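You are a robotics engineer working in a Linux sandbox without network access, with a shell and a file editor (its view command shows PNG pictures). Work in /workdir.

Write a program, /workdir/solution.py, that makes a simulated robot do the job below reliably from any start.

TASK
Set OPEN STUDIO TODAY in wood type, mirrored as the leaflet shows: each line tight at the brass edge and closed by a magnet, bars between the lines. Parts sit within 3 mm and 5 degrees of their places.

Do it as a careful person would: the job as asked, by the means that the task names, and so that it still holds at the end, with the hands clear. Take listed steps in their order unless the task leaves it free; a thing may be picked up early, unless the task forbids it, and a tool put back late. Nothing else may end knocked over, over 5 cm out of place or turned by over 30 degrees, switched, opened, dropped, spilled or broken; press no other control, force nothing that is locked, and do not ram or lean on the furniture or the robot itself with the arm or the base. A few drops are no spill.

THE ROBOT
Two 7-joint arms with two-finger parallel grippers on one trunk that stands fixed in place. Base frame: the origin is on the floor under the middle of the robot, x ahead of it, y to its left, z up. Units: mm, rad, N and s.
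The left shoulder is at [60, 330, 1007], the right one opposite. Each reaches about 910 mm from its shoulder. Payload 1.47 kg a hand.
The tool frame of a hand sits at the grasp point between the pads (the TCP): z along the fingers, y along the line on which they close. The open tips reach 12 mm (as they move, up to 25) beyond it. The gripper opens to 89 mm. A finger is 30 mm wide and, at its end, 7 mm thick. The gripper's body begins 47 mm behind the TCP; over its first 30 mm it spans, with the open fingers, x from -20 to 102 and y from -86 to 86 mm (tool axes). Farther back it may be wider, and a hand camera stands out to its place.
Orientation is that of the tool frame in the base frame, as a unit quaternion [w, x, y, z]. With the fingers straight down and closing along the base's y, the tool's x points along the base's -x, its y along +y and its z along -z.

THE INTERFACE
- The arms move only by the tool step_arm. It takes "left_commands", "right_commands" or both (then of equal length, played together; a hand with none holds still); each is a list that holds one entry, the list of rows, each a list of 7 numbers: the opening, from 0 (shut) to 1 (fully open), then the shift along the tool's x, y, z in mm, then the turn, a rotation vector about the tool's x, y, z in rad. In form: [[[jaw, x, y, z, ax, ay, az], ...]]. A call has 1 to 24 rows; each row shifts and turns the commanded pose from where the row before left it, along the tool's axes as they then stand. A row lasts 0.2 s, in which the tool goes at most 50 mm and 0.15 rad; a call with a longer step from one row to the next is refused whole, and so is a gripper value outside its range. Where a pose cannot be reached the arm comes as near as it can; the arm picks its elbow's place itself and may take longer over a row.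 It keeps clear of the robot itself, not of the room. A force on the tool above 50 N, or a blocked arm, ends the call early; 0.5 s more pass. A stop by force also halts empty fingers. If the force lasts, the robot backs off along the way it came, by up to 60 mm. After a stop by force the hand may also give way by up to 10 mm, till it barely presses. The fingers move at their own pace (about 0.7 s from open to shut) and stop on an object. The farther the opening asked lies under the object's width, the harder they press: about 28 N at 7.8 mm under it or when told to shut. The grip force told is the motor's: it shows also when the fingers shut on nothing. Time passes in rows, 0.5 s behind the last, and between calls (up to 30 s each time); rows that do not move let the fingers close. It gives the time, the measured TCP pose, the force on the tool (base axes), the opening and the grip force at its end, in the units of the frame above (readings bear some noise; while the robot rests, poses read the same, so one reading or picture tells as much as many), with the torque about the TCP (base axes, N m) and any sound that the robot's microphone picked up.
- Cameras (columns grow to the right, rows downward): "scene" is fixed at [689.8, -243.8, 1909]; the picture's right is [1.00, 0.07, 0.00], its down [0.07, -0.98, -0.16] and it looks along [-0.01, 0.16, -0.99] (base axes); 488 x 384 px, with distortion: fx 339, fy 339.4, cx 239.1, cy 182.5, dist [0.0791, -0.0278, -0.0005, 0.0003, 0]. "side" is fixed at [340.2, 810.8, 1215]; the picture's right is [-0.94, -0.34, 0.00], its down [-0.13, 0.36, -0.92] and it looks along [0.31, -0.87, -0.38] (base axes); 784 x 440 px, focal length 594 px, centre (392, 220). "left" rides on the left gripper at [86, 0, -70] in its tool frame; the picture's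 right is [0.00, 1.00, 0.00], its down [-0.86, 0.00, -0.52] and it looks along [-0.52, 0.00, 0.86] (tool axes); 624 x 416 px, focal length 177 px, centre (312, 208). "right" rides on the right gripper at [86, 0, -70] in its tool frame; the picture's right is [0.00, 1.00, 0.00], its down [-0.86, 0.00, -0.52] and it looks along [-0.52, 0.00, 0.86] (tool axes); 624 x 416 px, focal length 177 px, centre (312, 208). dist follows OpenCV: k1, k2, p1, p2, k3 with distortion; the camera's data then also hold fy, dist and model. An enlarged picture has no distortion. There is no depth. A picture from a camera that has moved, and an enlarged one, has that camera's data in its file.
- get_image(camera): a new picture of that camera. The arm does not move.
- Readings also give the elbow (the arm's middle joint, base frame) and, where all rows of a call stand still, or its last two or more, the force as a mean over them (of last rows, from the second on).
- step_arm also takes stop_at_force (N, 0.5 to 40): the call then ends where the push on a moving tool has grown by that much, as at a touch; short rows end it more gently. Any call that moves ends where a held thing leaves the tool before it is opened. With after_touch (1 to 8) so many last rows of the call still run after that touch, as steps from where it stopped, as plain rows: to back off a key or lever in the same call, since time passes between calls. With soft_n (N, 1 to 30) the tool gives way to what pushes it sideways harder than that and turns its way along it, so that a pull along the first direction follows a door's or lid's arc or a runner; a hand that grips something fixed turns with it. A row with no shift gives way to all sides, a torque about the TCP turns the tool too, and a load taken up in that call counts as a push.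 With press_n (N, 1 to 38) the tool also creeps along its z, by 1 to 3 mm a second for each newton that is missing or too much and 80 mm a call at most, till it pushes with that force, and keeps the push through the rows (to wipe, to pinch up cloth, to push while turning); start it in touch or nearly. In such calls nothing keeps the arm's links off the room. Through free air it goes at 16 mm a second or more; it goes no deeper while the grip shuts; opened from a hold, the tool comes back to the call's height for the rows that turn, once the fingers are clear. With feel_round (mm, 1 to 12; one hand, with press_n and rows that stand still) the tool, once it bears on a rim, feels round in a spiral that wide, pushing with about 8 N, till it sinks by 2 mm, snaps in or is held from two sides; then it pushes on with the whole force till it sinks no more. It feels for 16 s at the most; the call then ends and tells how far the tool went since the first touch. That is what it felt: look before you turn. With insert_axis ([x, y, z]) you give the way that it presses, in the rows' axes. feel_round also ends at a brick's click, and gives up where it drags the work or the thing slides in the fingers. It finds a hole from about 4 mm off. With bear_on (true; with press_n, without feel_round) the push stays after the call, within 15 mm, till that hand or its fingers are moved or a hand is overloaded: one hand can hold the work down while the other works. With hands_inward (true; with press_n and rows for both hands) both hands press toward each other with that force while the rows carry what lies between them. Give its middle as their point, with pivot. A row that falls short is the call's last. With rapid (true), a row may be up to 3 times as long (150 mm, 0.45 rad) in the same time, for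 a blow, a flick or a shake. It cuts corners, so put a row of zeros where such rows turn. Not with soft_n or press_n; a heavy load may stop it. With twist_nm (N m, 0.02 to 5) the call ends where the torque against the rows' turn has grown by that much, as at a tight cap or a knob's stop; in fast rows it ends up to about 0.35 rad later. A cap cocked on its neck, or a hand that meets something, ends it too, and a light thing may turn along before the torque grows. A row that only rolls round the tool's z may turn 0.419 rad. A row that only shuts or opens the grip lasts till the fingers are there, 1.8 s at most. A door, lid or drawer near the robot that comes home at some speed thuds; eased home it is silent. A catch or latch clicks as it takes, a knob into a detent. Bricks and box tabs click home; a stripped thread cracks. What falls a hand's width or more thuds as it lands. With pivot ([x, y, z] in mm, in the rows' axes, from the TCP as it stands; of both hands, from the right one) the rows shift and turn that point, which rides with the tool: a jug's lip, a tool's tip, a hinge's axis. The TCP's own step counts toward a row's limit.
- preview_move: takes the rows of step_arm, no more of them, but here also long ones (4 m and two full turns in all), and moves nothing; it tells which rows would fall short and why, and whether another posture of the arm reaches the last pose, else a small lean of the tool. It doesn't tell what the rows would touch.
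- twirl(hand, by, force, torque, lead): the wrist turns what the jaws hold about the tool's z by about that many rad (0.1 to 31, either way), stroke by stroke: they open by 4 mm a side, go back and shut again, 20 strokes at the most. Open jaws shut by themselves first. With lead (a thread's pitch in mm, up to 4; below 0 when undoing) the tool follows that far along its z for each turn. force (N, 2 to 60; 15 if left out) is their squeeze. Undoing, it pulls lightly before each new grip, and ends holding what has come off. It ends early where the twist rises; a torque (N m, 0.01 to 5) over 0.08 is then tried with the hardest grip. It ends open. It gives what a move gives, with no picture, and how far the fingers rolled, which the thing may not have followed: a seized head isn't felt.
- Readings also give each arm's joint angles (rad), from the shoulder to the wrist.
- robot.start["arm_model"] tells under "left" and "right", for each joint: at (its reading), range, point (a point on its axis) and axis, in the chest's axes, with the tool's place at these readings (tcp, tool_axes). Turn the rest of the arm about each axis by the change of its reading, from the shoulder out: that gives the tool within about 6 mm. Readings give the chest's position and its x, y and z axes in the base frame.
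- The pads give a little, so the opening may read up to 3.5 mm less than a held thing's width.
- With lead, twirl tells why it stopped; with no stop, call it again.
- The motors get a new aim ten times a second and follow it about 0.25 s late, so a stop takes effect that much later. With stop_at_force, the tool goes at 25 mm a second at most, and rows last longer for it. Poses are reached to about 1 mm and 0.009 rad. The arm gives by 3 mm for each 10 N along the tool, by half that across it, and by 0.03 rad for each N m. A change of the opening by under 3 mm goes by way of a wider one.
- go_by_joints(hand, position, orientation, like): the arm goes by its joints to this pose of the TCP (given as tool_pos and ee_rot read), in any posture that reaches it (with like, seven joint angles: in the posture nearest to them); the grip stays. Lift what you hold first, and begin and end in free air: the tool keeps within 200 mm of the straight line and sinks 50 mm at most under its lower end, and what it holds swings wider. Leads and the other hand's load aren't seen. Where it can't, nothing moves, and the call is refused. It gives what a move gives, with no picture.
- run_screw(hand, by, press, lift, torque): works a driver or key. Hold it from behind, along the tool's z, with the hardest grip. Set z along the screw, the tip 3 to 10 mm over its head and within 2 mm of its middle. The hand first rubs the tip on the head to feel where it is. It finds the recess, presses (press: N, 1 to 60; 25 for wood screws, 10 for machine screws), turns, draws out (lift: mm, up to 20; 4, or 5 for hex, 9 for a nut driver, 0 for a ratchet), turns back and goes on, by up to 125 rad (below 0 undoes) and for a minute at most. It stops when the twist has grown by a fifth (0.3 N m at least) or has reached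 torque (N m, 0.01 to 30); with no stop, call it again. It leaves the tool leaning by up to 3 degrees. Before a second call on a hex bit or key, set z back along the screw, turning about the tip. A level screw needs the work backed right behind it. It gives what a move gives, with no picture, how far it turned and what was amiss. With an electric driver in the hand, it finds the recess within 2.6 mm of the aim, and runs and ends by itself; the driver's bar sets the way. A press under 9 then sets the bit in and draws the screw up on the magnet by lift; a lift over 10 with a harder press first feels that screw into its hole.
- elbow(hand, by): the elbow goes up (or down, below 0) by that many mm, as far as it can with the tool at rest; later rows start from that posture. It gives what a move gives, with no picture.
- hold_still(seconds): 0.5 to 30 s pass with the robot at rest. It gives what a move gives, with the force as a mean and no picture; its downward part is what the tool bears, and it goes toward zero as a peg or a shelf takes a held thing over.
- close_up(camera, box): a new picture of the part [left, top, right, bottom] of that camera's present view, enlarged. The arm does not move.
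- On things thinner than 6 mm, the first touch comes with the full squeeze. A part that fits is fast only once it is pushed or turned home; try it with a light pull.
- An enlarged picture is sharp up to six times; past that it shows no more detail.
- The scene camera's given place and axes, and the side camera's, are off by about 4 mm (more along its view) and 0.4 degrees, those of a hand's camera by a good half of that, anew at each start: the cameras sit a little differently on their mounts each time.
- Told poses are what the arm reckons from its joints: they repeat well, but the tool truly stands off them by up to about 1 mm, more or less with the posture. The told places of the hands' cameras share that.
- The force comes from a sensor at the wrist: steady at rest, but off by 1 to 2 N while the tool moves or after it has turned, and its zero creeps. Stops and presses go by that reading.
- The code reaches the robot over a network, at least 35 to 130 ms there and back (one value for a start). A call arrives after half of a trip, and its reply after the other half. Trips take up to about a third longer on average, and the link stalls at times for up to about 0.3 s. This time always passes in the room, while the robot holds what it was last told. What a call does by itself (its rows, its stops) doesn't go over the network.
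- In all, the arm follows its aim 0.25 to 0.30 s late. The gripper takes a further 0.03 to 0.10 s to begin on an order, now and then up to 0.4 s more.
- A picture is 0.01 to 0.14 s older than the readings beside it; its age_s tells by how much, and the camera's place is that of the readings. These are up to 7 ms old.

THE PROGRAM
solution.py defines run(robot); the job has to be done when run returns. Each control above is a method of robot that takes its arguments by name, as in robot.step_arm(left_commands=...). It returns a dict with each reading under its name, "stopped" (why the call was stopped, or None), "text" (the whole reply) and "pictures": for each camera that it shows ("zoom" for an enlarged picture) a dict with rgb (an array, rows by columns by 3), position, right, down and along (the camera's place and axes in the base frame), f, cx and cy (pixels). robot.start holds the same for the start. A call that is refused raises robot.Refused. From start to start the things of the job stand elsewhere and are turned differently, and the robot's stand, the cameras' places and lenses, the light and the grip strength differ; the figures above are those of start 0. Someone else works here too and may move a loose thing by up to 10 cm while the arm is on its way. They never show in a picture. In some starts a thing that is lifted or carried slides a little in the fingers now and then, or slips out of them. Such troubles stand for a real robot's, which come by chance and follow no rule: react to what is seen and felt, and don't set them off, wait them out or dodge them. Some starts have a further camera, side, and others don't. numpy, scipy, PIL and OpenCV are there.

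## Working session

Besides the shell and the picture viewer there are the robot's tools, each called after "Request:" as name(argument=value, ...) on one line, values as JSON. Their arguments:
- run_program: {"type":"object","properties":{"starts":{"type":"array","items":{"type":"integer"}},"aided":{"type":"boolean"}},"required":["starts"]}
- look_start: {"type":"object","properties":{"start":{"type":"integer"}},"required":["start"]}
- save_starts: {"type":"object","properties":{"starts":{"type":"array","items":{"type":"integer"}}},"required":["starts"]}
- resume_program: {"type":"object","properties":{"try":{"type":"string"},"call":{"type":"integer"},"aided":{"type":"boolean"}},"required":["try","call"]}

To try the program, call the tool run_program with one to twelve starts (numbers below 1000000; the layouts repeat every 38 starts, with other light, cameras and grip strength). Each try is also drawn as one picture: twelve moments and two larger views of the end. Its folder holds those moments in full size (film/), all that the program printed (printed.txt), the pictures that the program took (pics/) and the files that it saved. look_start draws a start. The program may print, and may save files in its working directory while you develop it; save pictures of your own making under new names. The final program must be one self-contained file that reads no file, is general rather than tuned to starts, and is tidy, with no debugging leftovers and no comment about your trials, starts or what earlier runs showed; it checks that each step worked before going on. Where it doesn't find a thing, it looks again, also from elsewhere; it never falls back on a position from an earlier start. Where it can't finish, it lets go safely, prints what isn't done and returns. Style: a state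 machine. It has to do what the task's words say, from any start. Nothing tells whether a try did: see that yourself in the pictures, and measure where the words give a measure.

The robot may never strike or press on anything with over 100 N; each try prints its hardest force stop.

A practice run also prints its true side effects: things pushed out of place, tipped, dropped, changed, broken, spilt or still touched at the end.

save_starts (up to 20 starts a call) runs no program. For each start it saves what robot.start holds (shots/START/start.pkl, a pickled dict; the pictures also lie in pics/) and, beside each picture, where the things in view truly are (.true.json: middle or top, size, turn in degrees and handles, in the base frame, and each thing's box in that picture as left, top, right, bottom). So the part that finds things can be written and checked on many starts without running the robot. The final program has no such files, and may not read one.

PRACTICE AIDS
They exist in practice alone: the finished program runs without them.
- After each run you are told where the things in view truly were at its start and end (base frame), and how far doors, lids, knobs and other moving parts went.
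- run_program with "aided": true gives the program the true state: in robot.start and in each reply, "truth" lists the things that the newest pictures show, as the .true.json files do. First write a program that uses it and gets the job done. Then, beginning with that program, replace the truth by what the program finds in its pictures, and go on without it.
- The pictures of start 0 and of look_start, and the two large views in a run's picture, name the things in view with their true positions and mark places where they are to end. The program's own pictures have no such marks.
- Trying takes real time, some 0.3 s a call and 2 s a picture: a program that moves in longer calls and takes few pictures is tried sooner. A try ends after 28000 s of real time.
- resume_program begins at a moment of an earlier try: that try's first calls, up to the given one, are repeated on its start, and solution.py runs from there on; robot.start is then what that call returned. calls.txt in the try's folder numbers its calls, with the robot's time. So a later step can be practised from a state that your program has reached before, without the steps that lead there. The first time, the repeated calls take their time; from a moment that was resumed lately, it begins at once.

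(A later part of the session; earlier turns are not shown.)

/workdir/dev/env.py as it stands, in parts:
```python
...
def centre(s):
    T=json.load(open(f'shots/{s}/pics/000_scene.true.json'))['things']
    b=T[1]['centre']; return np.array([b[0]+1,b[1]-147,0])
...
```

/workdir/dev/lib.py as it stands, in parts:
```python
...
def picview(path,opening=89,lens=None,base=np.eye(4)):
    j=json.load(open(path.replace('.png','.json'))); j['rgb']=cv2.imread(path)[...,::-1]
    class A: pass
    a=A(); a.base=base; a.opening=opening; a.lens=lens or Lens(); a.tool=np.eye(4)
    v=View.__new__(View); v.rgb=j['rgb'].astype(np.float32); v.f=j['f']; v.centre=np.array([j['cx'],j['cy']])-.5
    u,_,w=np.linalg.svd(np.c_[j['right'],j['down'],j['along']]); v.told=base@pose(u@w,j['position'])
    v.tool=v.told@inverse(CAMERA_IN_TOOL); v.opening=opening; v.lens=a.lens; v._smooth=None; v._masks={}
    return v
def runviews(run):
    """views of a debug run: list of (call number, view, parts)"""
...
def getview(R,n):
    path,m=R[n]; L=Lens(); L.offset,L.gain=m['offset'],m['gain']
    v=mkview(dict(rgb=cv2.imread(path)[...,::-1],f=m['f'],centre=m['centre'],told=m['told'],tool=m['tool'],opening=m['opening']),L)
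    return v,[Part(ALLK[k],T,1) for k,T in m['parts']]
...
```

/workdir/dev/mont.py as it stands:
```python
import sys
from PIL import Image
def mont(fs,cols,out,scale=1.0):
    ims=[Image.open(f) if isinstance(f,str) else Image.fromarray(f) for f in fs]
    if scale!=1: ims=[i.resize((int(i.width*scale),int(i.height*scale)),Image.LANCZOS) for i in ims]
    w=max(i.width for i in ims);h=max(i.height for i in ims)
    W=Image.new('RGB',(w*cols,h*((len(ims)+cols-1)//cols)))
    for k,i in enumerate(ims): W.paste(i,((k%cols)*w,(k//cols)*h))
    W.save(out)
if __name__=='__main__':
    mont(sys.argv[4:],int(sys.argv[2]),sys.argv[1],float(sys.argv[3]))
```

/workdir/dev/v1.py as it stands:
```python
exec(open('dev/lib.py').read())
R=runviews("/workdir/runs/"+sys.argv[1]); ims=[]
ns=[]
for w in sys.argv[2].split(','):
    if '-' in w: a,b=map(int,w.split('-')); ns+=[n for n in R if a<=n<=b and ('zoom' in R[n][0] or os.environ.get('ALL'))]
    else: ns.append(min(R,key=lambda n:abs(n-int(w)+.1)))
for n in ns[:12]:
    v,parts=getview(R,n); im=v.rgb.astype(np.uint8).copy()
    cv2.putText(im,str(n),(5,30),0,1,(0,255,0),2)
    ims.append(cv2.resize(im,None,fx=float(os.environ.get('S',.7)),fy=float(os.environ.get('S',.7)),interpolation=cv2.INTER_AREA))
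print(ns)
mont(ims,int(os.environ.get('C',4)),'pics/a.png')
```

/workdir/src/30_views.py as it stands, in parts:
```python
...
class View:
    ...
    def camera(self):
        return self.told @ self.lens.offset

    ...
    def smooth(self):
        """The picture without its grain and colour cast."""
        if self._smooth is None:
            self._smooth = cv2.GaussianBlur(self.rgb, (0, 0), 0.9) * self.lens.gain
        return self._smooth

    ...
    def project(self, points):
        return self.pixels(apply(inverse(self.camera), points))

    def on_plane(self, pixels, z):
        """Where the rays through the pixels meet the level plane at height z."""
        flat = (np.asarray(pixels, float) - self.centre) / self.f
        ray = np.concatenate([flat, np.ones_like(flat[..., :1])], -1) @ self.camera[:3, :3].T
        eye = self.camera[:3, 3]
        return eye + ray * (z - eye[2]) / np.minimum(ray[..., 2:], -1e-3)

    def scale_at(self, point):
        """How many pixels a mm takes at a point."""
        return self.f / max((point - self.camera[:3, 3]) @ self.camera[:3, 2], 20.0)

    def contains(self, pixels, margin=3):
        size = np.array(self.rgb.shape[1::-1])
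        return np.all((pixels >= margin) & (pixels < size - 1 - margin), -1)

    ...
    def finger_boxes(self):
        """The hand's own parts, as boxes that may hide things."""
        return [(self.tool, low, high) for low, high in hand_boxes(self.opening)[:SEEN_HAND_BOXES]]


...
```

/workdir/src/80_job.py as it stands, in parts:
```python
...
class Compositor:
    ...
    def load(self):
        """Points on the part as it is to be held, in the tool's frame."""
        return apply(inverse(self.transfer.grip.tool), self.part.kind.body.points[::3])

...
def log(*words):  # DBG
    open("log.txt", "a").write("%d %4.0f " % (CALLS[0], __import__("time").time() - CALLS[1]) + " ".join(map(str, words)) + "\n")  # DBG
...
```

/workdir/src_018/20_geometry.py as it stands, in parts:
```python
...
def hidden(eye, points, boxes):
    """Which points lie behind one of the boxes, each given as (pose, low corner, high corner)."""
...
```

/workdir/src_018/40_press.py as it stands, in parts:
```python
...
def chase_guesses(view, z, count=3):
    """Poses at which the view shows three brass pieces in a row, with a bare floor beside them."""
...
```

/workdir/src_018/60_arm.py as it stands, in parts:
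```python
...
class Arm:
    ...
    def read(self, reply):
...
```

Request:
run_program(starts=[12,29,33,28,19,21,25,15,3,4])

```text
start 12: the program ran to its end; ended at 694 s after 554 calls; force stops 0; side effects: none; picture: runs/019_start12/film.png
truly, at the start (base frame, mm): spacing bar middle [627.0, -102.0, 764.0], turned 0.0 degrees; spacing bar middle [627.0, 192.0, 764.0], turned 0.0 degrees; letter o block middle [594.0, 437.0, 762.0], turned -174.0 degrees; letter p block middle [637.0, -394.0, 762.0], turned 141.0 degrees; letter e block middle [525.0, 278.0, 770.0], turned 88.0 degrees; letter n block middle [598.0, -225.0, 770.0], turned 165.0 degrees; red block magnet middle [702.0, 383.0, 769.0], turned -178.0 degrees; letter s block middle [549.0, -365.0, 762.0], turned -84.0 degrees; letter t block middle [620.0, 336.0, 770.0], turned 105.0 degrees; letter u block middle [696.0, -348.0, 762.0], turned -23.0 degrees; letter d block middle [629.0, 284.0, 770.0], turned 150.0 degrees; letter i block middle [710.0, -175.0, 770.0], turned -173.0 degrees; letter o block middle [523.0, 419.0, 766.0], turned 81.0 degrees; red block magnet middle [699.0, -276.0, 769.0], turned -90.0 degrees; letter t block middle [656.0, 466.0, 762.0], turned 17.0 degrees; letter o block middle [802.0, 15.0, 762.0], turned -95.0 degrees
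truly, at the end (base frame, mm): spacing bar middle [657.0, 45.0, 768.0], turned 90.0 degrees; spacing bar middle [597.0, 45.0, 768.0], turned 90.0 degrees; letter o block middle [686.0, -35.0, 774.0], turned 90.0 degrees; letter p block middle [686.0, -10.0, 774.0], turned -90.0 degrees; letter e block middle [686.0, 11.0, 774.0], turned -90.0 degrees; letter n block middle [686.0, 35.0, 774.0], turned 90.0 degrees; red block magnet middle [709.0, 168.0, 776.0], turned -178.0 degrees; letter s block middle [627.0, -35.0, 774.0], turned 90.0 degrees; letter t block middle [627.0, -13.0, 774.0], turned -90.0 degrees; letter u block middle [631.0, 14.0, 780.0], turned -95.0 degrees; letter d block middle [563.0, 238.0, 770.0], turned 146.0 degrees; letter i block middle [710.0, -175.0, 770.0], turned -173.0 degrees; letter o block middle [523.0, 419.0, 766.0], turned 82.0 degrees; red block magnet middle [686.0, 61.0, 773.0], turned 90.0 degrees; letter t block middle [656.0, 466.0, 762.0], turned 17.0 degrees; letter o block middle [802.0, 15.0, 762.0], turned -95.0 degrees
Trying again for the magnet of OPEN: the part left the fingers.
Trying again for the U of STUDIO: the part left the fingers.
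Trying again for the U of STUDIO: the part is not where it was.
Not set: the U of STUDIO, the D of STUDIO, the I of STUDIO, the O of STUDIO, the magnet of STUDIO, the T of TODAY, the O of TODAY, the D of TODAY, the A of TODAY, the Y of TODAY, the magnet of TODAY.

start 29: the program ran to its end; ended at 1363 s after 907 calls; force stops 0; side effects: none; picture: runs/019_start29/film.png
truly, at the start (base frame, mm): spacing bar middle [677.0, -252.0, 764.0], turned 0.0 degrees; spacing bar middle [677.0, 42.0, 764.0], turned 0.0 degrees; letter o block middle [731.0, 318.0, 762.0], turned -72.0 degrees; letter p block middle [841.0, -231.0, 762.0], turned -105.0 degrees; letter e block middle [579.0, 291.0, 762.0], turned -175.0 degrees; letter n block middle [848.0, -292.0, 762.0], turned 48.0 degrees; red block magnet middle [765.0, 221.0, 769.0], turned -98.0 degrees; letter s block middle [793.0, -501.0, 762.0], turned 98.0 degrees; letter t block middle [674.0, 286.0, 762.0], turned -6.0 degrees; letter u block middle [609.0, -537.0, 762.0], turned 164.0 degrees; letter d block middle [582.0, 99.0, 770.0], turned 77.0 degrees; letter i block middle [701.0, -368.0, 770.0], turned 116.0 degrees; letter o block middle [593.0, 218.0, 770.0], turned 131.0 degrees; red block magnet middle [738.0, -435.0, 769.0], turned 29.0 degrees; letter t block middle [850.0, -116.0, 762.0], turned -87.0 degrees; letter o block middle [583.0, -478.0, 766.0], turned -179.0 degrees
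truly, at the end (base frame, mm): spacing bar middle [707.0, -105.0, 768.0], turned 90.0 degrees; spacing bar middle [648.0, -105.0, 768.0], turned 90.0 degrees; letter o block middle [618.0, -164.0, 774.0], turned -90.0 degrees; letter p block middle [736.0, -160.0, 774.0], turned -90.0 degrees; letter e block middle [736.0, -139.0, 774.0], turned -90.0 degrees; letter n block middle [736.0, -115.0, 774.0], turned 90.0 degrees; red block magnet middle [618.0, -61.0, 773.0], turned 90.0 degrees; letter s block middle [677.0, -187.0, 774.0], turned 90.0 degrees; letter t block middle [677.0, -165.0, 774.0], turned -90.0 degrees; letter u block middle [678.0, -141.0, 774.0], turned -90.0 degrees; letter d block middle [678.0, -115.0, 774.0], turned -90.0 degrees; letter i block middle [678.0, -96.0, 774.0], turned -90.0 degrees; letter o block middle [678.0, -77.0, 774.0], turned -90.0 degrees; red block magnet middle [737.0, -89.0, 773.0], turned 90.0 degrees; letter t block middle [618.0, -187.0, 774.0], turned -90.0 degrees; letter o block middle [736.0, -185.0, 774.0], turned 90.0 degrees
Trying again for a bar: the part left the fingers.
Trying again for a bar: the part is not where it was.
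Trying again for a bar: the part is not where it was.
Trying again for the O of TODAY: the part left the fingers.
All three lines are set and closed.

start 33: the program ran to its end; ended at 1525 s after 1038 calls; force stops 0; side effects: none; picture: runs/019_start33/film.png
truly, at the start (base frame, mm): spacing bar middle [677.0, -302.0, 764.0], turned 0.0 degrees; spacing bar middle [677.0, -8.0, 764.0], turned 0.0 degrees; letter o block middle [677.0, 107.0, 770.0], turned -90.0 degrees; letter p block middle [572.0, -529.0, 766.0], turned 180.0 degrees; letter e block middle [578.0, 90.0, 770.0], turned -102.0 degrees; letter n block middle [806.0, -432.0, 766.0], turned 84.0 degrees; red block magnet middle [749.0, 166.0, 769.0], turned -90.0 degrees; letter s block middle [751.0, -406.0, 770.0], turned 162.0 degrees; letter t block middle [672.0, 59.0, 770.0], turned -31.0 degrees; letter u block middle [605.0, -358.0, 770.0], turned -90.0 degrees; letter d block middle [607.0, 249.0, 762.0], turned 20.0 degrees; letter i block middle [666.0, -412.0, 770.0], turned -125.0 degrees; letter o block middle [723.0, 277.0, 762.0], turned -24.0 degrees; red block magnet middle [749.0, -476.0, 769.0], turned -90.0 degrees; letter t block middle [849.0, -160.0, 762.0], turned -113.0 degrees; letter o block middle [720.0, -585.0, 762.0], turned -130.0 degrees
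truly, at the end (base frame, mm): spacing bar middle [707.0, -156.0, 768.0], turned 90.0 degrees; spacing bar middle [648.0, -156.0, 768.0], turned 90.0 degrees; letter o block middle [677.0, -127.0, 774.0], turned 90.0 degrees; letter p block middle [736.0, -211.0, 774.0], turned -90.0 degrees; letter e block middle [736.0, -189.0, 774.0], turned -90.0 degrees; letter n block middle [736.0, -165.0, 774.0], turned -90.0 degrees; red block magnet middle [619.0, -111.0, 773.0], turned -90.0 degrees; letter s block middle [678.0, -237.0, 774.0], turned 90.0 degrees; letter t block middle [677.0, -216.0, 774.0], turned -90.0 degrees; letter u block middle [677.0, -192.0, 774.0], turned -90.0 degrees; letter d block middle [677.0, -166.0, 774.0], turned -90.0 degrees; letter i block middle [677.0, -147.0, 774.0], turned -90.0 degrees; letter o block middle [618.0, -214.0, 774.0], turned -90.0 degrees; red block magnet middle [736.0, -139.0, 773.0], turned 90.0 degrees; letter t block middle [618.0, -238.0, 774.0], turned -90.0 degrees; letter o block middle [736.0, -235.0, 774.0], turned -90.0 degrees
Trying again for the O of OPEN: the part left the fingers.
Trying again for the P of OPEN: the part left the fingers.
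Trying again for the magnet of OPEN: the part left the fingers.
Trying again for the magnet of STUDIO: the part left the fingers.
All three lines are set and closed.

start 28: the program ran to its end; ended at 1253 s after 867 calls; force stops 0; side effects: none; picture: runs/019_start28/film.png
truly, at the start (base frame, mm): spacing bar middle [527.0, -152.0, 764.0], turned 0.0 degrees; spacing bar middle [527.0, 142.0, 764.0], turned 0.0 degrees; letter o block middle [520.0, 274.0, 770.0], turned 169.0 degrees; letter p block middle [678.0, -341.0, 762.0], turned 74.0 degrees; letter e block middle [481.0, 395.0, 762.0], turned -119.0 degrees; letter n block middle [434.0, -373.0, 768.0], turned 165.0 degrees; red block magnet middle [609.0, 388.0, 761.0], turned 87.0 degrees; letter s block middle [683.0, -161.0, 762.0], turned 2.0 degrees; letter t block middle [684.0, -84.0, 762.0], turned -15.0 degrees; letter u block middle [587.0, -268.0, 770.0], turned 36.0 degrees; letter d block middle [540.0, 188.0, 770.0], turned 123.0 degrees; letter i block middle [616.0, -401.0, 762.0], turned -54.0 degrees; letter o block middle [576.0, 293.0, 770.0], turned -125.0 degrees; red block magnet middle [599.0, -326.0, 769.0], turned -90.0 degrees; letter t block middle [710.0, -24.0, 762.0], turned 102.0 degrees; letter o block middle [699.0, -219.0, 762.0], turned 9.0 degrees
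truly, at the end (base frame, mm): spacing bar middle [557.0, -5.0, 768.0], turned 90.0 degrees; spacing bar middle [498.0, -5.0, 768.0], turned 90.0 degrees; letter o block middle [469.0, -64.0, 774.0], turned -90.0 degrees; letter p block middle [586.0, -61.0, 774.0], turned -90.0 degrees; letter e block middle [586.0, -39.0, 774.0], turned -90.0 degrees; letter n block middle [586.0, -15.0, 774.0], turned 90.0 degrees; red block magnet middle [468.0, 39.0, 773.0], turned -90.0 degrees; letter s block middle [528.0, -87.0, 774.0], turned 90.0 degrees; letter t block middle [528.0, -66.0, 774.0], turned -90.0 degrees; letter u block middle [527.0, -42.0, 774.0], turned -90.0 degrees; letter d block middle [469.0, -39.0, 774.0], turned -90.0 degrees; letter i block middle [528.0, 3.0, 774.0], turned 90.0 degrees; letter o block middle [586.0, -85.0, 774.0], turned 90.0 degrees; red block magnet middle [527.0, 48.0, 773.0], turned -90.0 degrees; letter t block middle [469.0, -88.0, 774.0], turned -90.0 degrees; letter o block middle [528.0, 23.0, 774.0], turned -90.0 degrees
Trying again for the P of OPEN: the part left the fingers.
Trying again for the N of OPEN: the part left the fingers.
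Trying again for the magnet of OPEN: the part left the fingers.
Trying again for the S of STUDIO: the part left the fingers.
Trying again for the S of STUDIO: the part left the fingers.
Trying again for the D of TODAY: the part left the fingers.
All three lines are set and closed.

start 19: the program ran to its end; ended at 57 s after 22 calls; force stops 0; side effects: none; picture: runs/019_start19/film.png
truly, at the start (base frame, mm): spacing bar middle [677.0, -252.0, 764.0], turned 0.0 degrees; spacing bar middle [677.0, 42.0, 764.0], turned 0.0 degrees; letter o block middle [698.0, 86.0, 770.0], turned 52.0 degrees; letter p block middle [591.0, -374.0, 770.0], turned -143.0 degrees; letter e block middle [607.0, 110.0, 770.0], turned -87.0 degrees; letter n block middle [613.0, -483.0, 766.0], turned -20.0 degrees; red block magnet middle [749.0, 216.0, 769.0], turned -90.0 degrees; letter s block middle [766.0, -494.0, 762.0], turned 94.0 degrees; letter t block middle [591.0, 203.0, 770.0], turned -110.0 degrees; letter u block middle [838.0, -281.0, 762.0], turned 42.0 degrees; letter d block middle [655.0, 219.0, 770.0], turned -179.0 degrees; letter i block middle [828.0, -157.0, 762.0], turned 25.0 degrees; letter o block middle [605.0, 157.0, 770.0], turned -90.0 degrees; red block magnet middle [749.0, -426.0, 769.0], turned -90.0 degrees; letter t block middle [748.0, 271.0, 766.0], turned -26.0 degrees; letter o block middle [777.0, -358.0, 770.0], turned -33.0 degrees
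truly, at the end (base frame, mm): spacing bar middle [677.0, -252.0, 764.0], turned 0.0 degrees; spacing bar middle [677.0, 42.0, 764.0], turned 0.0 degrees; letter o block middle [698.0, 86.0, 770.0], turned 52.0 degrees; letter p block middle [591.0, -374.0, 770.0], turned -143.0 degrees; letter e block middle [607.0, 110.0, 770.0], turned -87.0 degrees; letter n block middle [613.0, -483.0, 766.0], turned -20.0 degrees; red block magnet middle [749.0, 216.0, 769.0], turned -90.0 degrees; letter s block middle [766.0, -494.0, 762.0], turned 94.0 degrees; letter t block middle [591.0, 203.0, 770.0], turned -110.0 degrees; letter u block middle [838.0, -281.0, 762.0], turned 42.0 degrees; letter d block middle [655.0, 219.0, 770.0], turned -179.0 degrees; letter i block middle [828.0, -157.0, 762.0], turned 25.0 degrees; letter o block middle [605.0, 157.0, 770.0], turned -90.0 degrees; red block magnet middle [749.0, -426.0, 769.0], turned -90.0 degrees; letter t block middle [748.0, 271.0, 766.0], turned -26.0 degrees; letter o block middle [777.0, -358.0, 770.0], turned -33.0 degrees
The chase was not found, and nothing is set.

start 21: the program ran to its end; ended at 956 s after 602 calls; force stops 0; side effects: none; picture: runs/019_start21/film.png
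truly, at the start (base frame, mm): spacing bar middle [677.0, -252.0, 764.0], turned 0.0 degrees; spacing bar middle [677.0, 42.0, 764.0], turned 0.0 degrees; letter o block middle [573.0, 274.0, 766.0], turned -37.0 degrees; letter p block middle [734.0, -362.0, 770.0], turned -49.0 degrees; letter e block middle [605.0, 98.0, 770.0], turned -90.0 degrees; letter n block middle [589.0, -337.0, 770.0], turned -40.0 degrees; red block magnet middle [749.0, 216.0, 769.0], turned -90.0 degrees; letter s block middle [668.0, -351.0, 770.0], turned -136.0 degrees; letter t block middle [659.0, 183.0, 770.0], turned -24.0 degrees; letter u block middle [758.0, -497.0, 762.0], turned 105.0 degrees; letter d block middle [584.0, 162.0, 770.0], turned -180.0 degrees; letter i block middle [840.0, -298.0, 762.0], turned 20.0 degrees; letter o block middle [706.0, 291.0, 762.0], turned 65.0 degrees; red block magnet middle [749.0, -426.0, 769.0], turned -90.0 degrees; letter t block middle [578.0, 217.0, 770.0], turned -107.0 degrees; letter o block middle [600.0, -545.0, 762.0], turned -60.0 degrees
truly, at the end (base frame, mm): spacing bar middle [707.0, -105.0, 768.0], turned 90.0 degrees; spacing bar middle [647.0, -105.0, 768.0], turned 90.0 degrees; letter o block middle [573.0, 275.0, 766.0], turned -37.0 degrees; letter p block middle [736.0, -160.0, 774.0], turned -90.0 degrees; letter e block middle [736.0, -139.0, 774.0], turned -90.0 degrees; letter n block middle [736.0, -115.0, 774.0], turned 90.0 degrees; red block magnet middle [749.0, 216.0, 769.0], turned -90.0 degrees; letter s block middle [678.0, -187.0, 774.0], turned 90.0 degrees; letter t block middle [659.0, 183.0, 770.0], turned -24.0 degrees; letter u block middle [677.0, -141.0, 774.0], turned -90.0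 degrees; letter d block middle [677.0, -114.0, 774.0], turned -90.0 degrees; letter i block middle [667.0, -65.0, 773.0], turned 180.0 degrees; letter o block middle [706.0, 291.0, 762.0], turned 65.0 degrees; red block magnet middle [749.0, -426.0, 769.0], turned -90.0 degrees; letter t block middle [677.0, -165.0, 774.0], turned -90.0 degrees; letter o block middle [736.0, -185.0, 774.0], turned 90.0 degrees
Trying again for the I of STUDIO: the part left the fingers.
Trying again for the I of STUDIO: the part is not where it was.
Trying again for the T of TODAY: the part is not where it was.
Not set: the I of STUDIO, the O of STUDIO, the magnet of STUDIO, the T of TODAY, the O of TODAY, the D of TODAY, the A of TODAY, the Y of TODAY, the magnet of TODAY.

start 25: the program ran to its end; ended at 1210 s after 850 calls; force stops 0; side effects: none; picture: runs/019_start25/film.png
truly, at the start (base frame, mm): spacing bar middle [677.0, -252.0, 764.0], turned 0.0 degrees; spacing bar middle [677.0, 42.0, 764.0], turned 0.0 degrees; letter o block middle [750.0, 161.0, 770.0], turned -99.0 degrees; letter p block middle [763.0, -338.0, 770.0], turned -12.0 degrees; letter e block middle [671.0, 166.0, 770.0], turned -111.0 degrees; letter n block middle [583.0, -503.0, 762.0], turned 55.0 degrees; red block magnet middle [749.0, 216.0, 769.0], turned -90.0 degrees; letter s block middle [845.0, -281.0, 762.0], turned -157.0 degrees; letter t block middle [741.0, 108.0, 770.0], turned 28.0 degrees; letter u block middle [852.0, -468.0, 762.0], turned -6.0 degrees; letter d block middle [675.0, 96.0, 770.0], turned 19.0 degrees; letter i block middle [822.0, -341.0, 762.0], turned 2.0 degrees; letter o block middle [579.0, 273.0, 766.0], turned -12.0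 degrees; red block magnet middle [732.0, -434.0, 769.0], turned 127.0 degrees; letter t block middle [650.0, 322.0, 762.0], turned -49.0 degrees; letter o block middle [832.0, -178.0, 762.0], turned -38.0 degrees
truly, at the end (base frame, mm): spacing bar middle [707.0, -105.0, 768.0], turned 90.0 degrees; spacing bar middle [648.0, -104.0, 768.0], turned 90.0 degrees; letter o block middle [677.0, -77.0, 774.0], turned -90.0 degrees; letter p block middle [736.0, -160.0, 774.0], turned -90.0 degrees; letter e block middle [736.0, -139.0, 774.0], turned -90.0 degrees; letter n block middle [736.0, -115.0, 774.0], turned -90.0 degrees; red block magnet middle [618.0, -61.0, 773.0], turned -90.0 degrees; letter s block middle [677.0, -187.0, 774.0], turned -90.0 degrees; letter t block middle [618.0, -187.0, 774.0], turned -90.0 degrees; letter u block middle [677.0, -141.0, 774.0], turned -90.0 degrees; letter d block middle [677.0, -115.0, 774.0], turned -90.0 degrees; letter i block middle [678.0, -96.0, 774.0], turned -90.0 degrees; letter o block middle [736.0, -185.0, 774.0], turned -90.0 degrees; red block magnet middle [736.0, -89.0, 773.0], turned -90.0 degrees; letter t block middle [678.0, -165.0, 774.0], turned -90.0 degrees; letter o block middle [619.0, -164.0, 774.0], turned 90.0 degrees
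Trying again for a bar: the part left the fingers.
Trying again for a bar: the part left the fingers.
Trying again for the E of OPEN: the part left the fingers.
Trying again for the S of STUDIO: the part left the fingers.
Trying again for the T of STUDIO: the part left the fingers.
Trying again for the D of STUDIO: the part left the fingers.
All three lines are set and closed.

start 15: the program ran to its end; ended at 1484 s after 978 calls; force stops 0; side effects: none; picture: runs/019_start15/film.png
truly, at the start (base frame, mm): spacing bar middle [627.0, -252.0, 764.0], turned 0.0 degrees; spacing bar middle [627.0, 42.0, 764.0], turned 0.0 degrees; letter o block middle [786.0, -121.0, 762.0], turned -120.0 degrees; letter p block middle [746.0, -352.0, 768.0], turned 88.0 degrees; letter e block middle [538.0, 224.0, 770.0], turned -70.0 degrees; letter n block middle [544.0, -502.0, 762.0], turned 40.0 degrees; red block magnet middle [691.0, 229.0, 769.0], turned 115.0 degrees; letter s block middle [808.0, -209.0, 762.0], turned 105.0 degrees; letter t block middle [718.0, 111.0, 770.0], turned 168.0 degrees; letter u block middle [555.0, -308.0, 770.0], turned -90.0 degrees; letter d block middle [621.0, 172.0, 770.0], turned 120.0 degrees; letter i block middle [577.0, -370.0, 770.0], turned 128.0 degrees; letter o block middle [695.0, 292.0, 762.0], turned 56.0 degrees; red block magnet middle [699.0, -426.0, 769.0], turned -90.0 degrees; letter t block middle [557.0, 319.0, 762.0], turned -44.0 degrees; letter o block middle [794.0, -402.0, 762.0], turned 76.0 degrees
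truly, at the end (base frame, mm): spacing bar middle [657.0, -105.0, 768.0], turned 90.0 degrees; spacing bar middle [598.0, -105.0, 768.0], turned 90.0 degrees; letter o block middle [686.0, -185.0, 774.0], turned 90.0 degrees; letter p block middle [686.0, -160.0, 774.0], turned -90.0 degrees; letter e block middle [686.0, -139.0, 774.0], turned -90.0 degrees; letter n block middle [686.0, -115.0, 774.0], turned -90.0 degrees; red block magnet middle [570.0, -61.0, 773.0], turned -90.0 degrees; letter s block middle [627.0, -187.0, 774.0], turned -90.0 degrees; letter t block middle [568.0, -188.0, 774.0], turned -90.0 degrees; letter u block middle [627.0, -141.0, 774.0], turned -90.0 degrees; letter d block middle [569.0, -139.0, 774.0], turned -90.0 degrees; letter i block middle [627.0, -97.0, 774.0], turned 90.0 degrees; letter o block middle [627.0, -77.0, 774.0], turned -90.0 degrees; red block magnet middle [628.0, -52.0, 773.0], turned 90.0 degrees; letter t block middle [627.0, -165.0, 774.0], turned -90.0 degrees; letter o block middle [569.0, -164.0, 774.0], turned -90.0 degrees
Trying again for the E of OPEN: the part left the fingers.
Trying again for the U of STUDIO: the part left the fingers.
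Trying again for the D of STUDIO: the part left the fingers.
Trying again for the I of STUDIO: the part left the fingers.
Trying again for the O of STUDIO: the part left the fingers.
All three lines are set and closed.

start 3: the program ran to its end; ended at 1329 s after 915 calls; force stops 0; side effects: none; picture: runs/019_start3/film.png
truly, at the start (base frame, mm): spacing bar middle [627.0, -202.0, 764.0], turned 0.0 degrees; spacing bar middle [627.0, 92.0, 764.0], turned 0.0 degrees; letter o block middle [555.0, 350.0, 762.0], turned -102.0 degrees; letter p block middle [803.0, -206.0, 762.0], turned 131.0 degrees; letter e block middle [555.0, 148.0, 770.0], turned -90.0 degrees; letter n block middle [535.0, -390.0, 770.0], turned 27.0 degrees; red block magnet middle [714.0, 385.0, 761.0], turned -24.0 degrees; letter s block middle [683.0, -473.0, 762.0], turned -107.0 degrees; letter t block middle [618.0, 218.0, 770.0], turned 114.0 degrees; letter u block middle [553.0, -318.0, 770.0], turned -76.0 degrees; letter d block middle [644.0, 282.0, 770.0], turned -69.0 degrees; letter i block middle [624.0, -324.0, 770.0], turned 55.0 degrees; letter o block middle [555.0, 207.0, 770.0], turned -90.0 degrees; red block magnet middle [689.0, -371.0, 769.0], turned 141.0 degrees; letter t block middle [635.0, 132.0, 770.0], turned 92.0 degrees; letter o block middle [617.0, -500.0, 762.0], turned -172.0 degrees
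truly, at the end (base frame, mm): spacing bar middle [657.0, -55.0, 768.0], turned 90.0 degrees; spacing bar middle [598.0, -55.0, 768.0], turned 90.0 degrees; letter o block middle [627.0, -27.0, 774.0], turned 90.0 degrees; letter p block middle [686.0, -110.0, 774.0], turned -90.0 degrees; letter e block middle [686.0, -89.0, 774.0], turned -90.0 degrees; letter n block middle [686.0, -65.0, 774.0], turned -90.0 degrees; red block magnet middle [628.0, -2.0, 773.0], turned -90.0 degrees; letter s block middle [627.0, -137.0, 774.0], turned 90.0 degrees; letter t block middle [569.0, -137.0, 774.0], turned -90.0 degrees; letter u block middle [627.0, -91.0, 774.0], turned -90.0 degrees; letter d block middle [627.0, -65.0, 774.0], turned -90.0 degrees; letter i block middle [627.0, -46.0, 774.0], turned 90.0 degrees; letter o block middle [568.0, -114.0, 774.0], turned 90.0 degrees; red block magnet middle [687.0, -39.0, 773.0], turned -90.0 degrees; letter t block middle [627.0, -115.0, 774.0], turned -90.0 degrees; letter o block middle [686.0, -135.0, 774.0], turned 90.0 degrees
Trying again for the P of OPEN: the part left the fingers.
Trying again for the P of OPEN: the part is not where it was.
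Trying again for the P of OPEN: the fingers met something.
Trying again for the magnet of STUDIO: the part left the fingers.
Trying again for the magnet of STUDIO: the part left the fingers.
Trying again for the O of TODAY: the part left the fingers.
Trying again for the Y of TODAY: the part left the fingers.
All three lines are set and closed.

start 4: the program ran to its end; ended at 1856 s after 1211 calls; force stops 0; side effects: none; picture: runs/019_start4/film.png
truly, at the start (base frame, mm): spacing bar middle [627.0, -252.0, 764.0], turned 0.0 degrees; spacing bar middle [627.0, 42.0, 764.0], turned 0.0 degrees; letter o block middle [696.0, 82.0, 770.0], turned 107.0 degrees; letter p block middle [611.0, -326.0, 770.0], turned -108.0 degrees; letter e block middle [555.0, 98.0, 770.0], turned -90.0 degrees; letter n block middle [590.0, -551.0, 762.0], turned -41.0 degrees; red block magnet middle [699.0, 216.0, 769.0], turned -90.0 degrees; letter s block middle [801.0, -282.0, 762.0], turned -72.0 degrees; letter t block middle [637.0, 289.0, 762.0], turned -2.0 degrees; letter u block middle [555.0, -308.0, 770.0], turned -90.0 degrees; letter d block middle [685.0, 267.0, 767.0], turned -10.0 degrees; letter i block middle [786.0, -209.0, 762.0], turned -122.0 degrees; letter o block middle [555.0, 157.0, 770.0], turned -90.0 degrees; red block magnet middle [699.0, -426.0, 769.0], turned -90.0 degrees; letter t block middle [787.0, -156.0, 762.0], turned -4.0 degrees; letter o block middle [677.0, -530.0, 762.0], turned 177.0 degrees
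truly, at the end (base frame, mm): spacing bar middle [657.0, -106.0, 768.0], turned 90.0 degrees; spacing bar middle [598.0, -105.0, 768.0], turned 90.0 degrees; letter o block middle [569.0, -164.0, 774.0], turned 90.0 degrees; letter p block middle [686.0, -160.0, 774.0], turned -90.0 degrees; letter e block middle [686.0, -139.0, 774.0], turned -90.0 degrees; letter n block middle [686.0, -115.0, 774.0], turned 90.0 degrees; red block magnet middle [698.0, -265.0, 769.0], turned 0.0 degrees; letter s block middle [628.0, -187.0, 774.0], turned 90.0 degrees; letter t block middle [628.0, -165.0, 774.0], turned -90.0 degrees; letter u block middle [628.0, -141.0, 774.0], turned -90.0 degrees; letter d block middle [627.0, -115.0, 774.0], turned -90.0 degrees; letter i block middle [653.0, -101.0, 786.0], turned 6.0 degrees; letter o block middle [555.0, 157.0, 770.0], turned -90.0 degrees; red block magnet middle [570.0, -61.0, 773.0], turned -90.0 degrees; letter t block middle [569.0, -188.0, 774.0], turned -90.0 degrees; letter o block middle [686.0, -185.0, 774.0], turned 90.0 degrees
Trying again for a bar: the part left the fingers.
Trying again for the magnet of OPEN: the part left the fingers.
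Trying again for the D of STUDIO: the part left the fingers.
Trying again for the I of STUDIO: the part left the fingers.
Trying again for the magnet of TODAY: the part left the fingers.
Not set: the I of STUDIO, the O of STUDIO, the magnet of STUDIO.
```

```bash
cd /workdir; cat runs/019_start19/log.txt | cut -c1-200; cat runs/019_start19/steps.txt | cut -c1-220 | head -30; python dev/v1.py 019_start19 1-22
```

```text
3   13   swung right [-2.419, 0.899, 2.295, 2.25, -0.625, 1.585, 1.321]
7   25   swung left [-2.421, 0.901, 2.295, 2.248, -0.625, 1.587, 1.319]
22   72 press [ 727.2 -296.7  762.4] 0.62 82
22   72 press [ 735.8 -104.7  765.5] 0.35 244
22   72 press [ 674.3 -287.6  764.8] 0.67 156
0 right [ 377.5 -105.2 1064.3] [0.848, -0.311, -0.197, 2.072, -0.061, 1.375, -2.468] [0. 0. 0.] 88.9 | 
0 left [ 467.1  258.5 1022. ] [1.487, -0.557, -1.068, 2.086, -0.492, 1.374, -2.545] [0. 0. 0.] 88.9 | 
1 right [ 358.4 -376.2 1044.7] [-0.007, -0.616, -0.11, 2.363, -0.063, 1.391, -0.236] [-5.9  0.6 -4.1] 88.9 | right joints allow a turn about the tool's z of: [4.887, -4.189]
2 right [ 350.  -499.8 1035.9] [-0.41, -0.492, -0.094, 2.304, -0.049, 1.326, 0.74] [-5.1  1.1 -3.7] 88.9 | right joints allow a turn about the tool's z of: [3.665, -5.061]
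3 right [ 349.7 -500.3 1036.9] [-2.419, 0.899, 2.295, 2.25, -0.625, 1.585, 1.321] [-4.3  0.4 -3.4] 88.9 | 
4 left [ 466.9  258.7 1051.7] [1.482, -0.55, -1.031, 2.011, -0.469, 1.45, -2.555] [0.3 0.  0.4] 88.9 | left joints allow a turn about the tool's z of: [1.047, -5.934]
5 left [ 387.2  425.  1042.8] [0.464, -0.59, -0.572, 2.264, -0.314, 1.396, -0.126] [-2.3  0.3  0.3] 88.9 | left joints allow a turn about the tool's z of: [4.014, -3.491]
6 left [ 350.3  500.4 1038.5] [0.08, -0.562, -0.476, 2.288, -0.255, 1.37, 0.937] [-1.8  0.1  0.2] 88.9 | left joints allow a turn about the tool's z of: [5.061, -2.443]
7 left [ 349.4  500.4 1037.3] [-2.421, 0.901, 2.295, 2.248, -0.625, 1.587, 1.319] [-1.7  0.1  0.2] 88.9 | 
8 right [ 456.1 -266.7 1053.7] [-1.302, 1.04, 2.121, 1.984, -0.85, 1.784, -0.822] [-4.2  1.  -3.2] 88.9 | right joints allow a turn about the tool's z of: [4.538, -2.443]
9 right [ 499.7 -169.5 1061. ] [-0.841, 1.094, 2.019, 1.726, -1.0, 1.881, -1.876] [-0.4 -0.2 -0.8] 88.9 | right joints allow a turn about the tool's z of: [5.585, -1.222]
11 right [ 400.2 -169.7 1061.5] [-0.99, 1.164, 2.215, 2.025, -0.888, 1.904, -1.77] [ 0.  -0.1 -0.4] 88.9 | right joints allow a turn about the tool's z of: [5.585, -1.571]
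13 right [ 599.5  -99.7 1062. ] [-0.358, 1.025, 1.717, 1.161, -1.105, 1.899, -2.101] [-0.7  0.1 -0.4] 88.9 | right joints allow a turn about the tool's z of: [5.411, -0.873]
15 right [ 500.1   -0.6 1062.2] [-0.283, 1.012, 1.796, 1.372, -1.045, 1.866, -2.03] [ 0.3 -0.2  0.2] 88.9 | right joints allow a turn about the tool's z of: [5.411, -1.047]
17 right [ 399.4 -349.1 1062.5] [-1.435, 1.337, 2.33, 2.101, -0.915, 2.049, -1.627] [-1.7 -0.2 -1.4] 88.9 | right joints allow a turn about the tool's z of: [5.585, -1.745]
19 right [ 600.4 -349.7 1061.3] [-0.946, 1.152, 1.951, 1.405, -1.185, 1.983, -1.958] [-1.7  0.2 -1.5] 88.9 | right joints allow a turn about the tool's z of: [5.411, -1.047]
21 right [ 399.4   99.8 1061.4] [-0.024, 1.026, 1.812, 1.379, -1.056, 1.88, -2.016] [ 1.1 -0.6  0.5] 88.9 | right joints allow a turn about the tool's z of: [5.411, -1.047]
[10, 12, 14, 16, 18, 20, 22]
```

View /workdir/pics/a.png

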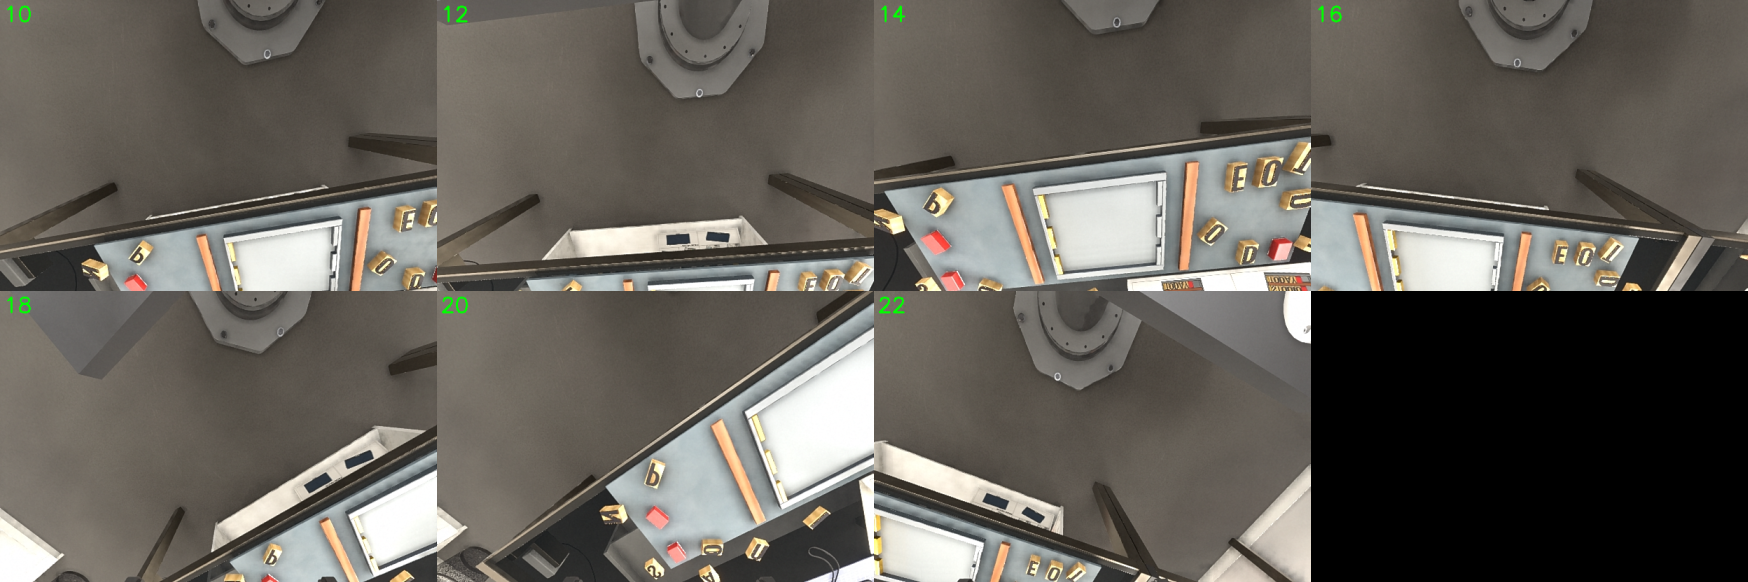

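```bash
cd /workdir && cat > dev/t11.py <<'EOF'
exec(open('dev/lib.py').read())
from env import centre
def cen(s):
    c=centre(s); return np.array([round((c[0]-27)/50)*50+27,round((c[1]+5)/50)*50-5,762.])
items=[]
for s in range(38):
    for cam in ('left','right'):
        items.append((s,cam,lambda s=s,cam=cam: picview(f'shots/{s}/pics/000_{cam}.png')))
for d in sorted(glob.glob('runs/01[5789]_*')):
    s=int(d.split('start')[1]); R=runviews('/workdir/'+d)
    last=[int(l.split()[0]) for l in open(d+'/log.txt') if ' press ' in l][-1]
    for n in R:
        if n<=last: items.append((s,d[5:8]+':%d'%n,lambda R=R,n=n: getview(R,n)[0]))
if __name__=='__main__':
  tot=Counter()
  for s,name,mk in items:
    v=mk(); c=cen(s); pts=c+np.array([[-75,-96,12],[0,-96,12],[75,-96,12]])
    u=v.project(pts)
    if not v.contains(u).all() or hidden(v.camera[:3,3],pts,v.finger_boxes()).any(): continue
    G=chase_guesses(v,762.,6)
    hit=[k for k,T in enumerate(G) if np.linalg.norm(T[:2,3]-c[:2])<25]
    tot[hit[0] if hit else None]+=1
    if hit[:1]!=[0]: print(s,name,hit,len(G),round(v.scale_at(c),2),[v.smooth[int(b),int(a)].round().tolist() for a,b in v.project(c+np.array([[-58,-96,12],[0,-96,12],[58,-96,12]]))])
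  print(tot)
EOF
python dev/t11.py
```

```text
0 left [] 0 0.36 [[171.0, 136.0, 69.0], [183.0, 145.0, 72.0], [190.0, 155.0, 89.0]]
0 right [] 0 0.44 [[170.0, 147.0, 80.0], [162.0, 142.0, 82.0], [171.0, 146.0, 77.0]]
1 left [] 0 0.47 [[62.0, 57.0, 56.0], [70.0, 65.0, 64.0], [68.0, 65.0, 63.0]]
1 right [] 0 0.36 [[194.0, 174.0, 85.0], [188.0, 164.0, 78.0], [198.0, 179.0, 94.0]]
2 left [] 0 0.43 [[199.0, 165.0, 68.0], [202.0, 167.0, 75.0], [223.0, 196.0, 107.0]]
3 left [] 0 0.4 [[113.0, 102.0, 83.0], [115.0, 99.0, 70.0], [115.0, 99.0, 70.0]]
4 left [] 0 0.45 [[127.0, 101.0, 52.0], [131.0, 104.0, 56.0], [120.0, 101.0, 62.0]]
5 left [] 1 0.34 [[248.0, 229.0, 173.0], [244.0, 210.0, 113.0], [233.0, 211.0, 150.0]]
5 right [] 0 0.43 [[215.0, 178.0, 112.0], [218.0, 175.0, 94.0], [209.0, 173.0, 110.0]]
6 right [] 0 0.38 [[196.0, 173.0, 97.0], [218.0, 199.0, 130.0], [209.0, 199.0, 161.0]]
8 left [] 0 0.51 [[234.0, 185.0, 71.0], [234.0, 186.0, 77.0], [237.0, 193.0, 89.0]]
8 right [] 0 0.43 [[145.0, 116.0, 59.0], [178.0, 151.0, 71.0], [119.0, 96.0, 55.0]]
9 left [] 0 0.43 [[116.0, 88.0, 21.0], [133.0, 103.0, 31.0], [141.0, 110.0, 41.0]]
9 right [] 0 0.39 [[134.0, 116.0, 64.0], [134.0, 119.0, 76.0], [144.0, 124.0, 71.0]]
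10 left [] 0 0.51 [[209.0, 166.0, 59.0], [216.0, 177.0, 74.0], [214.0, 174.0, 77.0]]
10 right [1] 3 0.48 [[231.0, 187.0, 77.0], [221.0, 183.0, 84.0], [241.0, 212.0, 122.0]]
11 right [] 0 0.41 [[145.0, 134.0, 112.0], [122.0, 113.0, 97.0], [124.0, 115.0, 96.0]]
12 left [] 0 0.45 [[88.0, 68.0, 11.0], [89.0, 67.0, 9.0], [77.0, 57.0, 8.0]]
12 right [] 0 0.38 [[168.0, 138.0, 71.0], [139.0, 114.0, 60.0], [151.0, 125.0, 73.0]]
13 left [] 0 0.47 [[232.0, 183.0, 77.0], [232.0, 183.0, 82.0], [228.0, 187.0, 89.0]]
13 right [] 0 0.44 [[207.0, 168.0, 74.0], [220.0, 186.0, 85.0], [211.0, 177.0, 87.0]]
14 right [] 0 0.34 [[203.0, 179.0, 108.0], [192.0, 177.0, 117.0], [170.0, 152.0, 98.0]]
16 right [] 0 0.34 [[183.0, 147.0, 66.0], [199.0, 162.0, 82.0], [197.0, 163.0, 82.0]]
17 left [] 0 0.35 [[232.0, 213.0, 133.0], [232.0, 211.0, 127.0], [226.0, 209.0, 137.0]]
17 right [] 0 0.36 [[230.0, 213.0, 134.0], [223.0, 203.0, 122.0], [221.0, 212.0, 154.0]]
18 left [] 0 0.36 [[153.0, 123.0, 55.0], [148.0, 121.0, 57.0], [130.0, 106.0, 52.0]]
19 left [] 0 0.41 [[218.0, 213.0, 172.0], [211.0, 205.0, 171.0], [233.0, 233.0, 205.0]]
19 right [] 0 0.34 [[241.0, 236.0, 153.0], [238.0, 232.0, 154.0], [251.0, 246.0, 177.0]]
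21 left [] 0 0.33 [[139.0, 102.0, 36.0], [137.0, 99.0, 35.0], [147.0, 108.0, 43.0]]
22 left [] 0 0.43 [[183.0, 160.0, 104.0], [202.0, 173.0, 101.0], [183.0, 160.0, 107.0]]
22 right [] 0 0.38 [[190.0, 165.0, 107.0], [223.0, 206.0, 165.0], [220.0, 208.0, 166.0]]
23 right [] 0 0.48 [[206.0, 179.0, 94.0], [185.0, 163.0, 98.0], [185.0, 164.0, 98.0]]
24 left [] 0 0.35 [[97.0, 86.0, 64.0], [89.0, 80.0, 61.0], [77.0, 73.0, 64.0]]
25 left [] 0 0.46 [[173.0, 137.0, 55.0], [165.0, 132.0, 54.0], [170.0, 136.0, 59.0]]
25 right [] 0 0.34 [[180.0, 156.0, 116.0], [184.0, 152.0, 103.0], [206.0, 186.0, 139.0]]
26 right [] 0 0.38 [[176.0, 150.0, 85.0], [153.0, 139.0, 102.0], [149.0, 131.0, 87.0]]
28 left [1] 6 0.38 [[145.0, 127.0, 95.0], [150.0, 133.0, 107.0], [132.0, 125.0, 110.0]]
28 right [] 1 0.46 [[168.0, 140.0, 60.0], [161.0, 134.0, 60.0], [151.0, 129.0, 70.0]]
29 left [] 0 0.33 [[172.0, 142.0, 82.0], [176.0, 144.0, 82.0], [165.0, 133.0, 70.0]]
29 right [] 1 0.38 [[103.0, 86.0, 53.0], [95.0, 82.0, 56.0], [109.0, 89.0, 52.0]]
30 right [] 0 0.43 [[156.0, 122.0, 49.0], [137.0, 109.0, 55.0], [139.0, 110.0, 64.0]]
32 left [] 0 0.36 [[187.0, 181.0, 150.0], [177.0, 171.0, 141.0], [200.0, 191.0, 161.0]]
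32 right [] 0 0.46 [[243.0, 201.0, 91.0], [237.0, 197.0, 97.0], [251.0, 229.0, 151.0]]
33 right [] 0 0.36 [[161.0, 129.0, 69.0], [163.0, 127.0, 61.0], [161.0, 128.0, 69.0]]
34 left [] 0 0.35 [[192.0, 159.0, 104.0], [168.0, 140.0, 97.0], [164.0, 138.0, 97.0]]
35 right [] 0 0.4 [[170.0, 145.0, 84.0], [200.0, 168.0, 80.0], [184.0, 154.0, 80.0]]
36 left [] 0 0.54 [[152.0, 126.0, 42.0], [141.0, 115.0, 37.0], [138.0, 112.0, 36.0]]
37 left [1] 6 0.43 [[141.0, 118.0, 68.0], [142.0, 119.0, 67.0], [126.0, 109.0, 74.0]]
37 right [] 0 0.37 [[103.0, 91.0, 60.0], [113.0, 94.0, 50.0], [105.0, 92.0, 61.0]]
14 017:13 [] 0 0.8 [[219.0, 206.0, 122.0], [212.0, 192.0, 95.0], [220.0, 207.0, 109.0]]
17 017:9 [] 0 0.74 [[253.0, 252.0, 145.0], [231.0, 225.0, 136.0], [249.0, 249.0, 168.0]]
17 017:13 [] 0 0.84 [[238.0, 230.0, 154.0], [240.0, 235.0, 155.0], [210.0, 195.0, 105.0]]
17 017:15 [] 0 0.75 [[230.0, 222.0, 168.0], [240.0, 236.0, 188.0], [204.0, 194.0, 114.0]]
17 017:17 [] 0 0.77 [[241.0, 225.0, 111.0], [240.0, 225.0, 112.0], [221.0, 204.0, 108.0]]
9 018:14 [] 0 0.8 [[204.0, 191.0, 97.0], [222.0, 199.0, 91.0], [206.0, 185.0, 98.0]]
12 019:9 [] 0 0.77 [[215.0, 190.0, 87.0], [220.0, 188.0, 79.0], [215.0, 192.0, 91.0]]
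19 019:14 [] 0 0.78 [[254.0, 254.0, 162.0], [253.0, 251.0, 158.0], [253.0, 251.0, 171.0]]
19 019:18 [] 0 0.73 [[254.0, 254.0, 243.0], [254.0, 253.0, 241.0], [255.0, 255.0, 246.0]]
19 019:20 [] 0 0.92 [[255.0, 255.0, 192.0], [254.0, 254.0, 222.0], [255.0, 254.0, 245.0]]
Counter({None: 56, 0: 41, 1: 3})
```

```bash
cd /workdir && cat > /tmp/a.py <<'EOF'
exec(open('dev/lib.py').read())
for run in ('019_start21','019_start3','017_start17'):
  R=runviews('/workdir/runs/'+run); ks=sorted(R); k=0
  for a,b in zip(ks,ks[1:]):
    if 'zoom' not in R[a][0] and b==a+1 and k<4:
        k+=1
        w,z=getview(R,a)[0],getview(R,b)[0]
        g=np.stack(np.meshgrid(np.arange(20,600,10),np.arange(20,400,10)),-1).reshape(-1,2)
        u=np.round(w.project(z.on_plane(g,0.))).astype(int); ok=w.contains(u)
        print(run,a,'wide mean',w.rgb.mean().round(),'zoom mean',z.rgb.mean().round(),'wide there',w.rgb[u[ok,1],u[ok,0]].mean().round())
import json
for s in range(0,38,3):
    j=json.load(open(f'shots/{s}/pics/000_scene.json')); print(s,j['position'],np.round(j['along'],2),j['f'])
EOF
python /tmp/a.py
```

```text
019_start21 49 wide mean 99.0 zoom mean 96.0 wide there 110.0
019_start21 60 wide mean 107.0 zoom mean 81.0 wide there 79.0
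019_start21 69 wide mean 107.0 zoom mean 93.0 wide there 115.0
019_start21 80 wide mean 103.0 zoom mean 75.0 wide there 65.0
019_start3 48 wide mean 102.0 zoom mean 88.0 wide there 109.0
019_start3 58 wide mean 90.0 zoom mean 68.0 wide there 57.0
019_start3 66 wide mean 105.0 zoom mean 77.0 wide there 118.0
019_start3 76 wide mean 99.0 zoom mean 61.0 wide there 59.0
017_start17 58 wide mean 86.0 zoom mean 108.0 wide there 89.0
017_start17 69 wide mean 101.0 zoom mean 80.0 wide there 58.0
017_start17 77 wide mean 90.0 zoom mean 94.0 wide there 84.0
017_start17 90 wide mean 92.0 zoom mean 78.0 wide there 59.0
0 [689.8, -243.8, 1909.0] [-0.01  0.16 -0.99] 339.0
3 [146.7, -297.1, 2153.2] [ 0.35  0.19 -0.92] 530.3
6 [249.5, 59.1, 1842.6] [ 0.19 -0.02 -0.98] 464.4
9 [733.0, 181.3, 1886.8] [-0.12 -0.09 -0.99] 392.3
12 [148.4, -178.8, 2149.3] [ 0.31  0.21 -0.93] 530.3
15 [259.1, -154.5, 1826.0] [ 0.35  0.08 -0.94] 432.8
18 [734.4, -222.8, 1839.3] [-0.17  0.17 -0.97] 338.1
21 [364.2, 13.0, 1847.7] [ 0.24 -0.06 -0.97] 443.4
24 [427.3, -216.7, 1841.3] [ 0.12  0.22 -0.97] 369.0
27 [-99.8, 199.0, 2132.1] [ 0.28 -0.16 -0.95] 530.3
30 [471.4, -145.8, 1892.3] [ 0.15  0.12 -0.98] 461.0
33 [805.8, -130.9, 1868.1] [-0.24  0.05 -0.97] 419.4
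36 [21.0, 56.9, 1793.8] [ 0.27 -0.09 -0.96] 489.5
```

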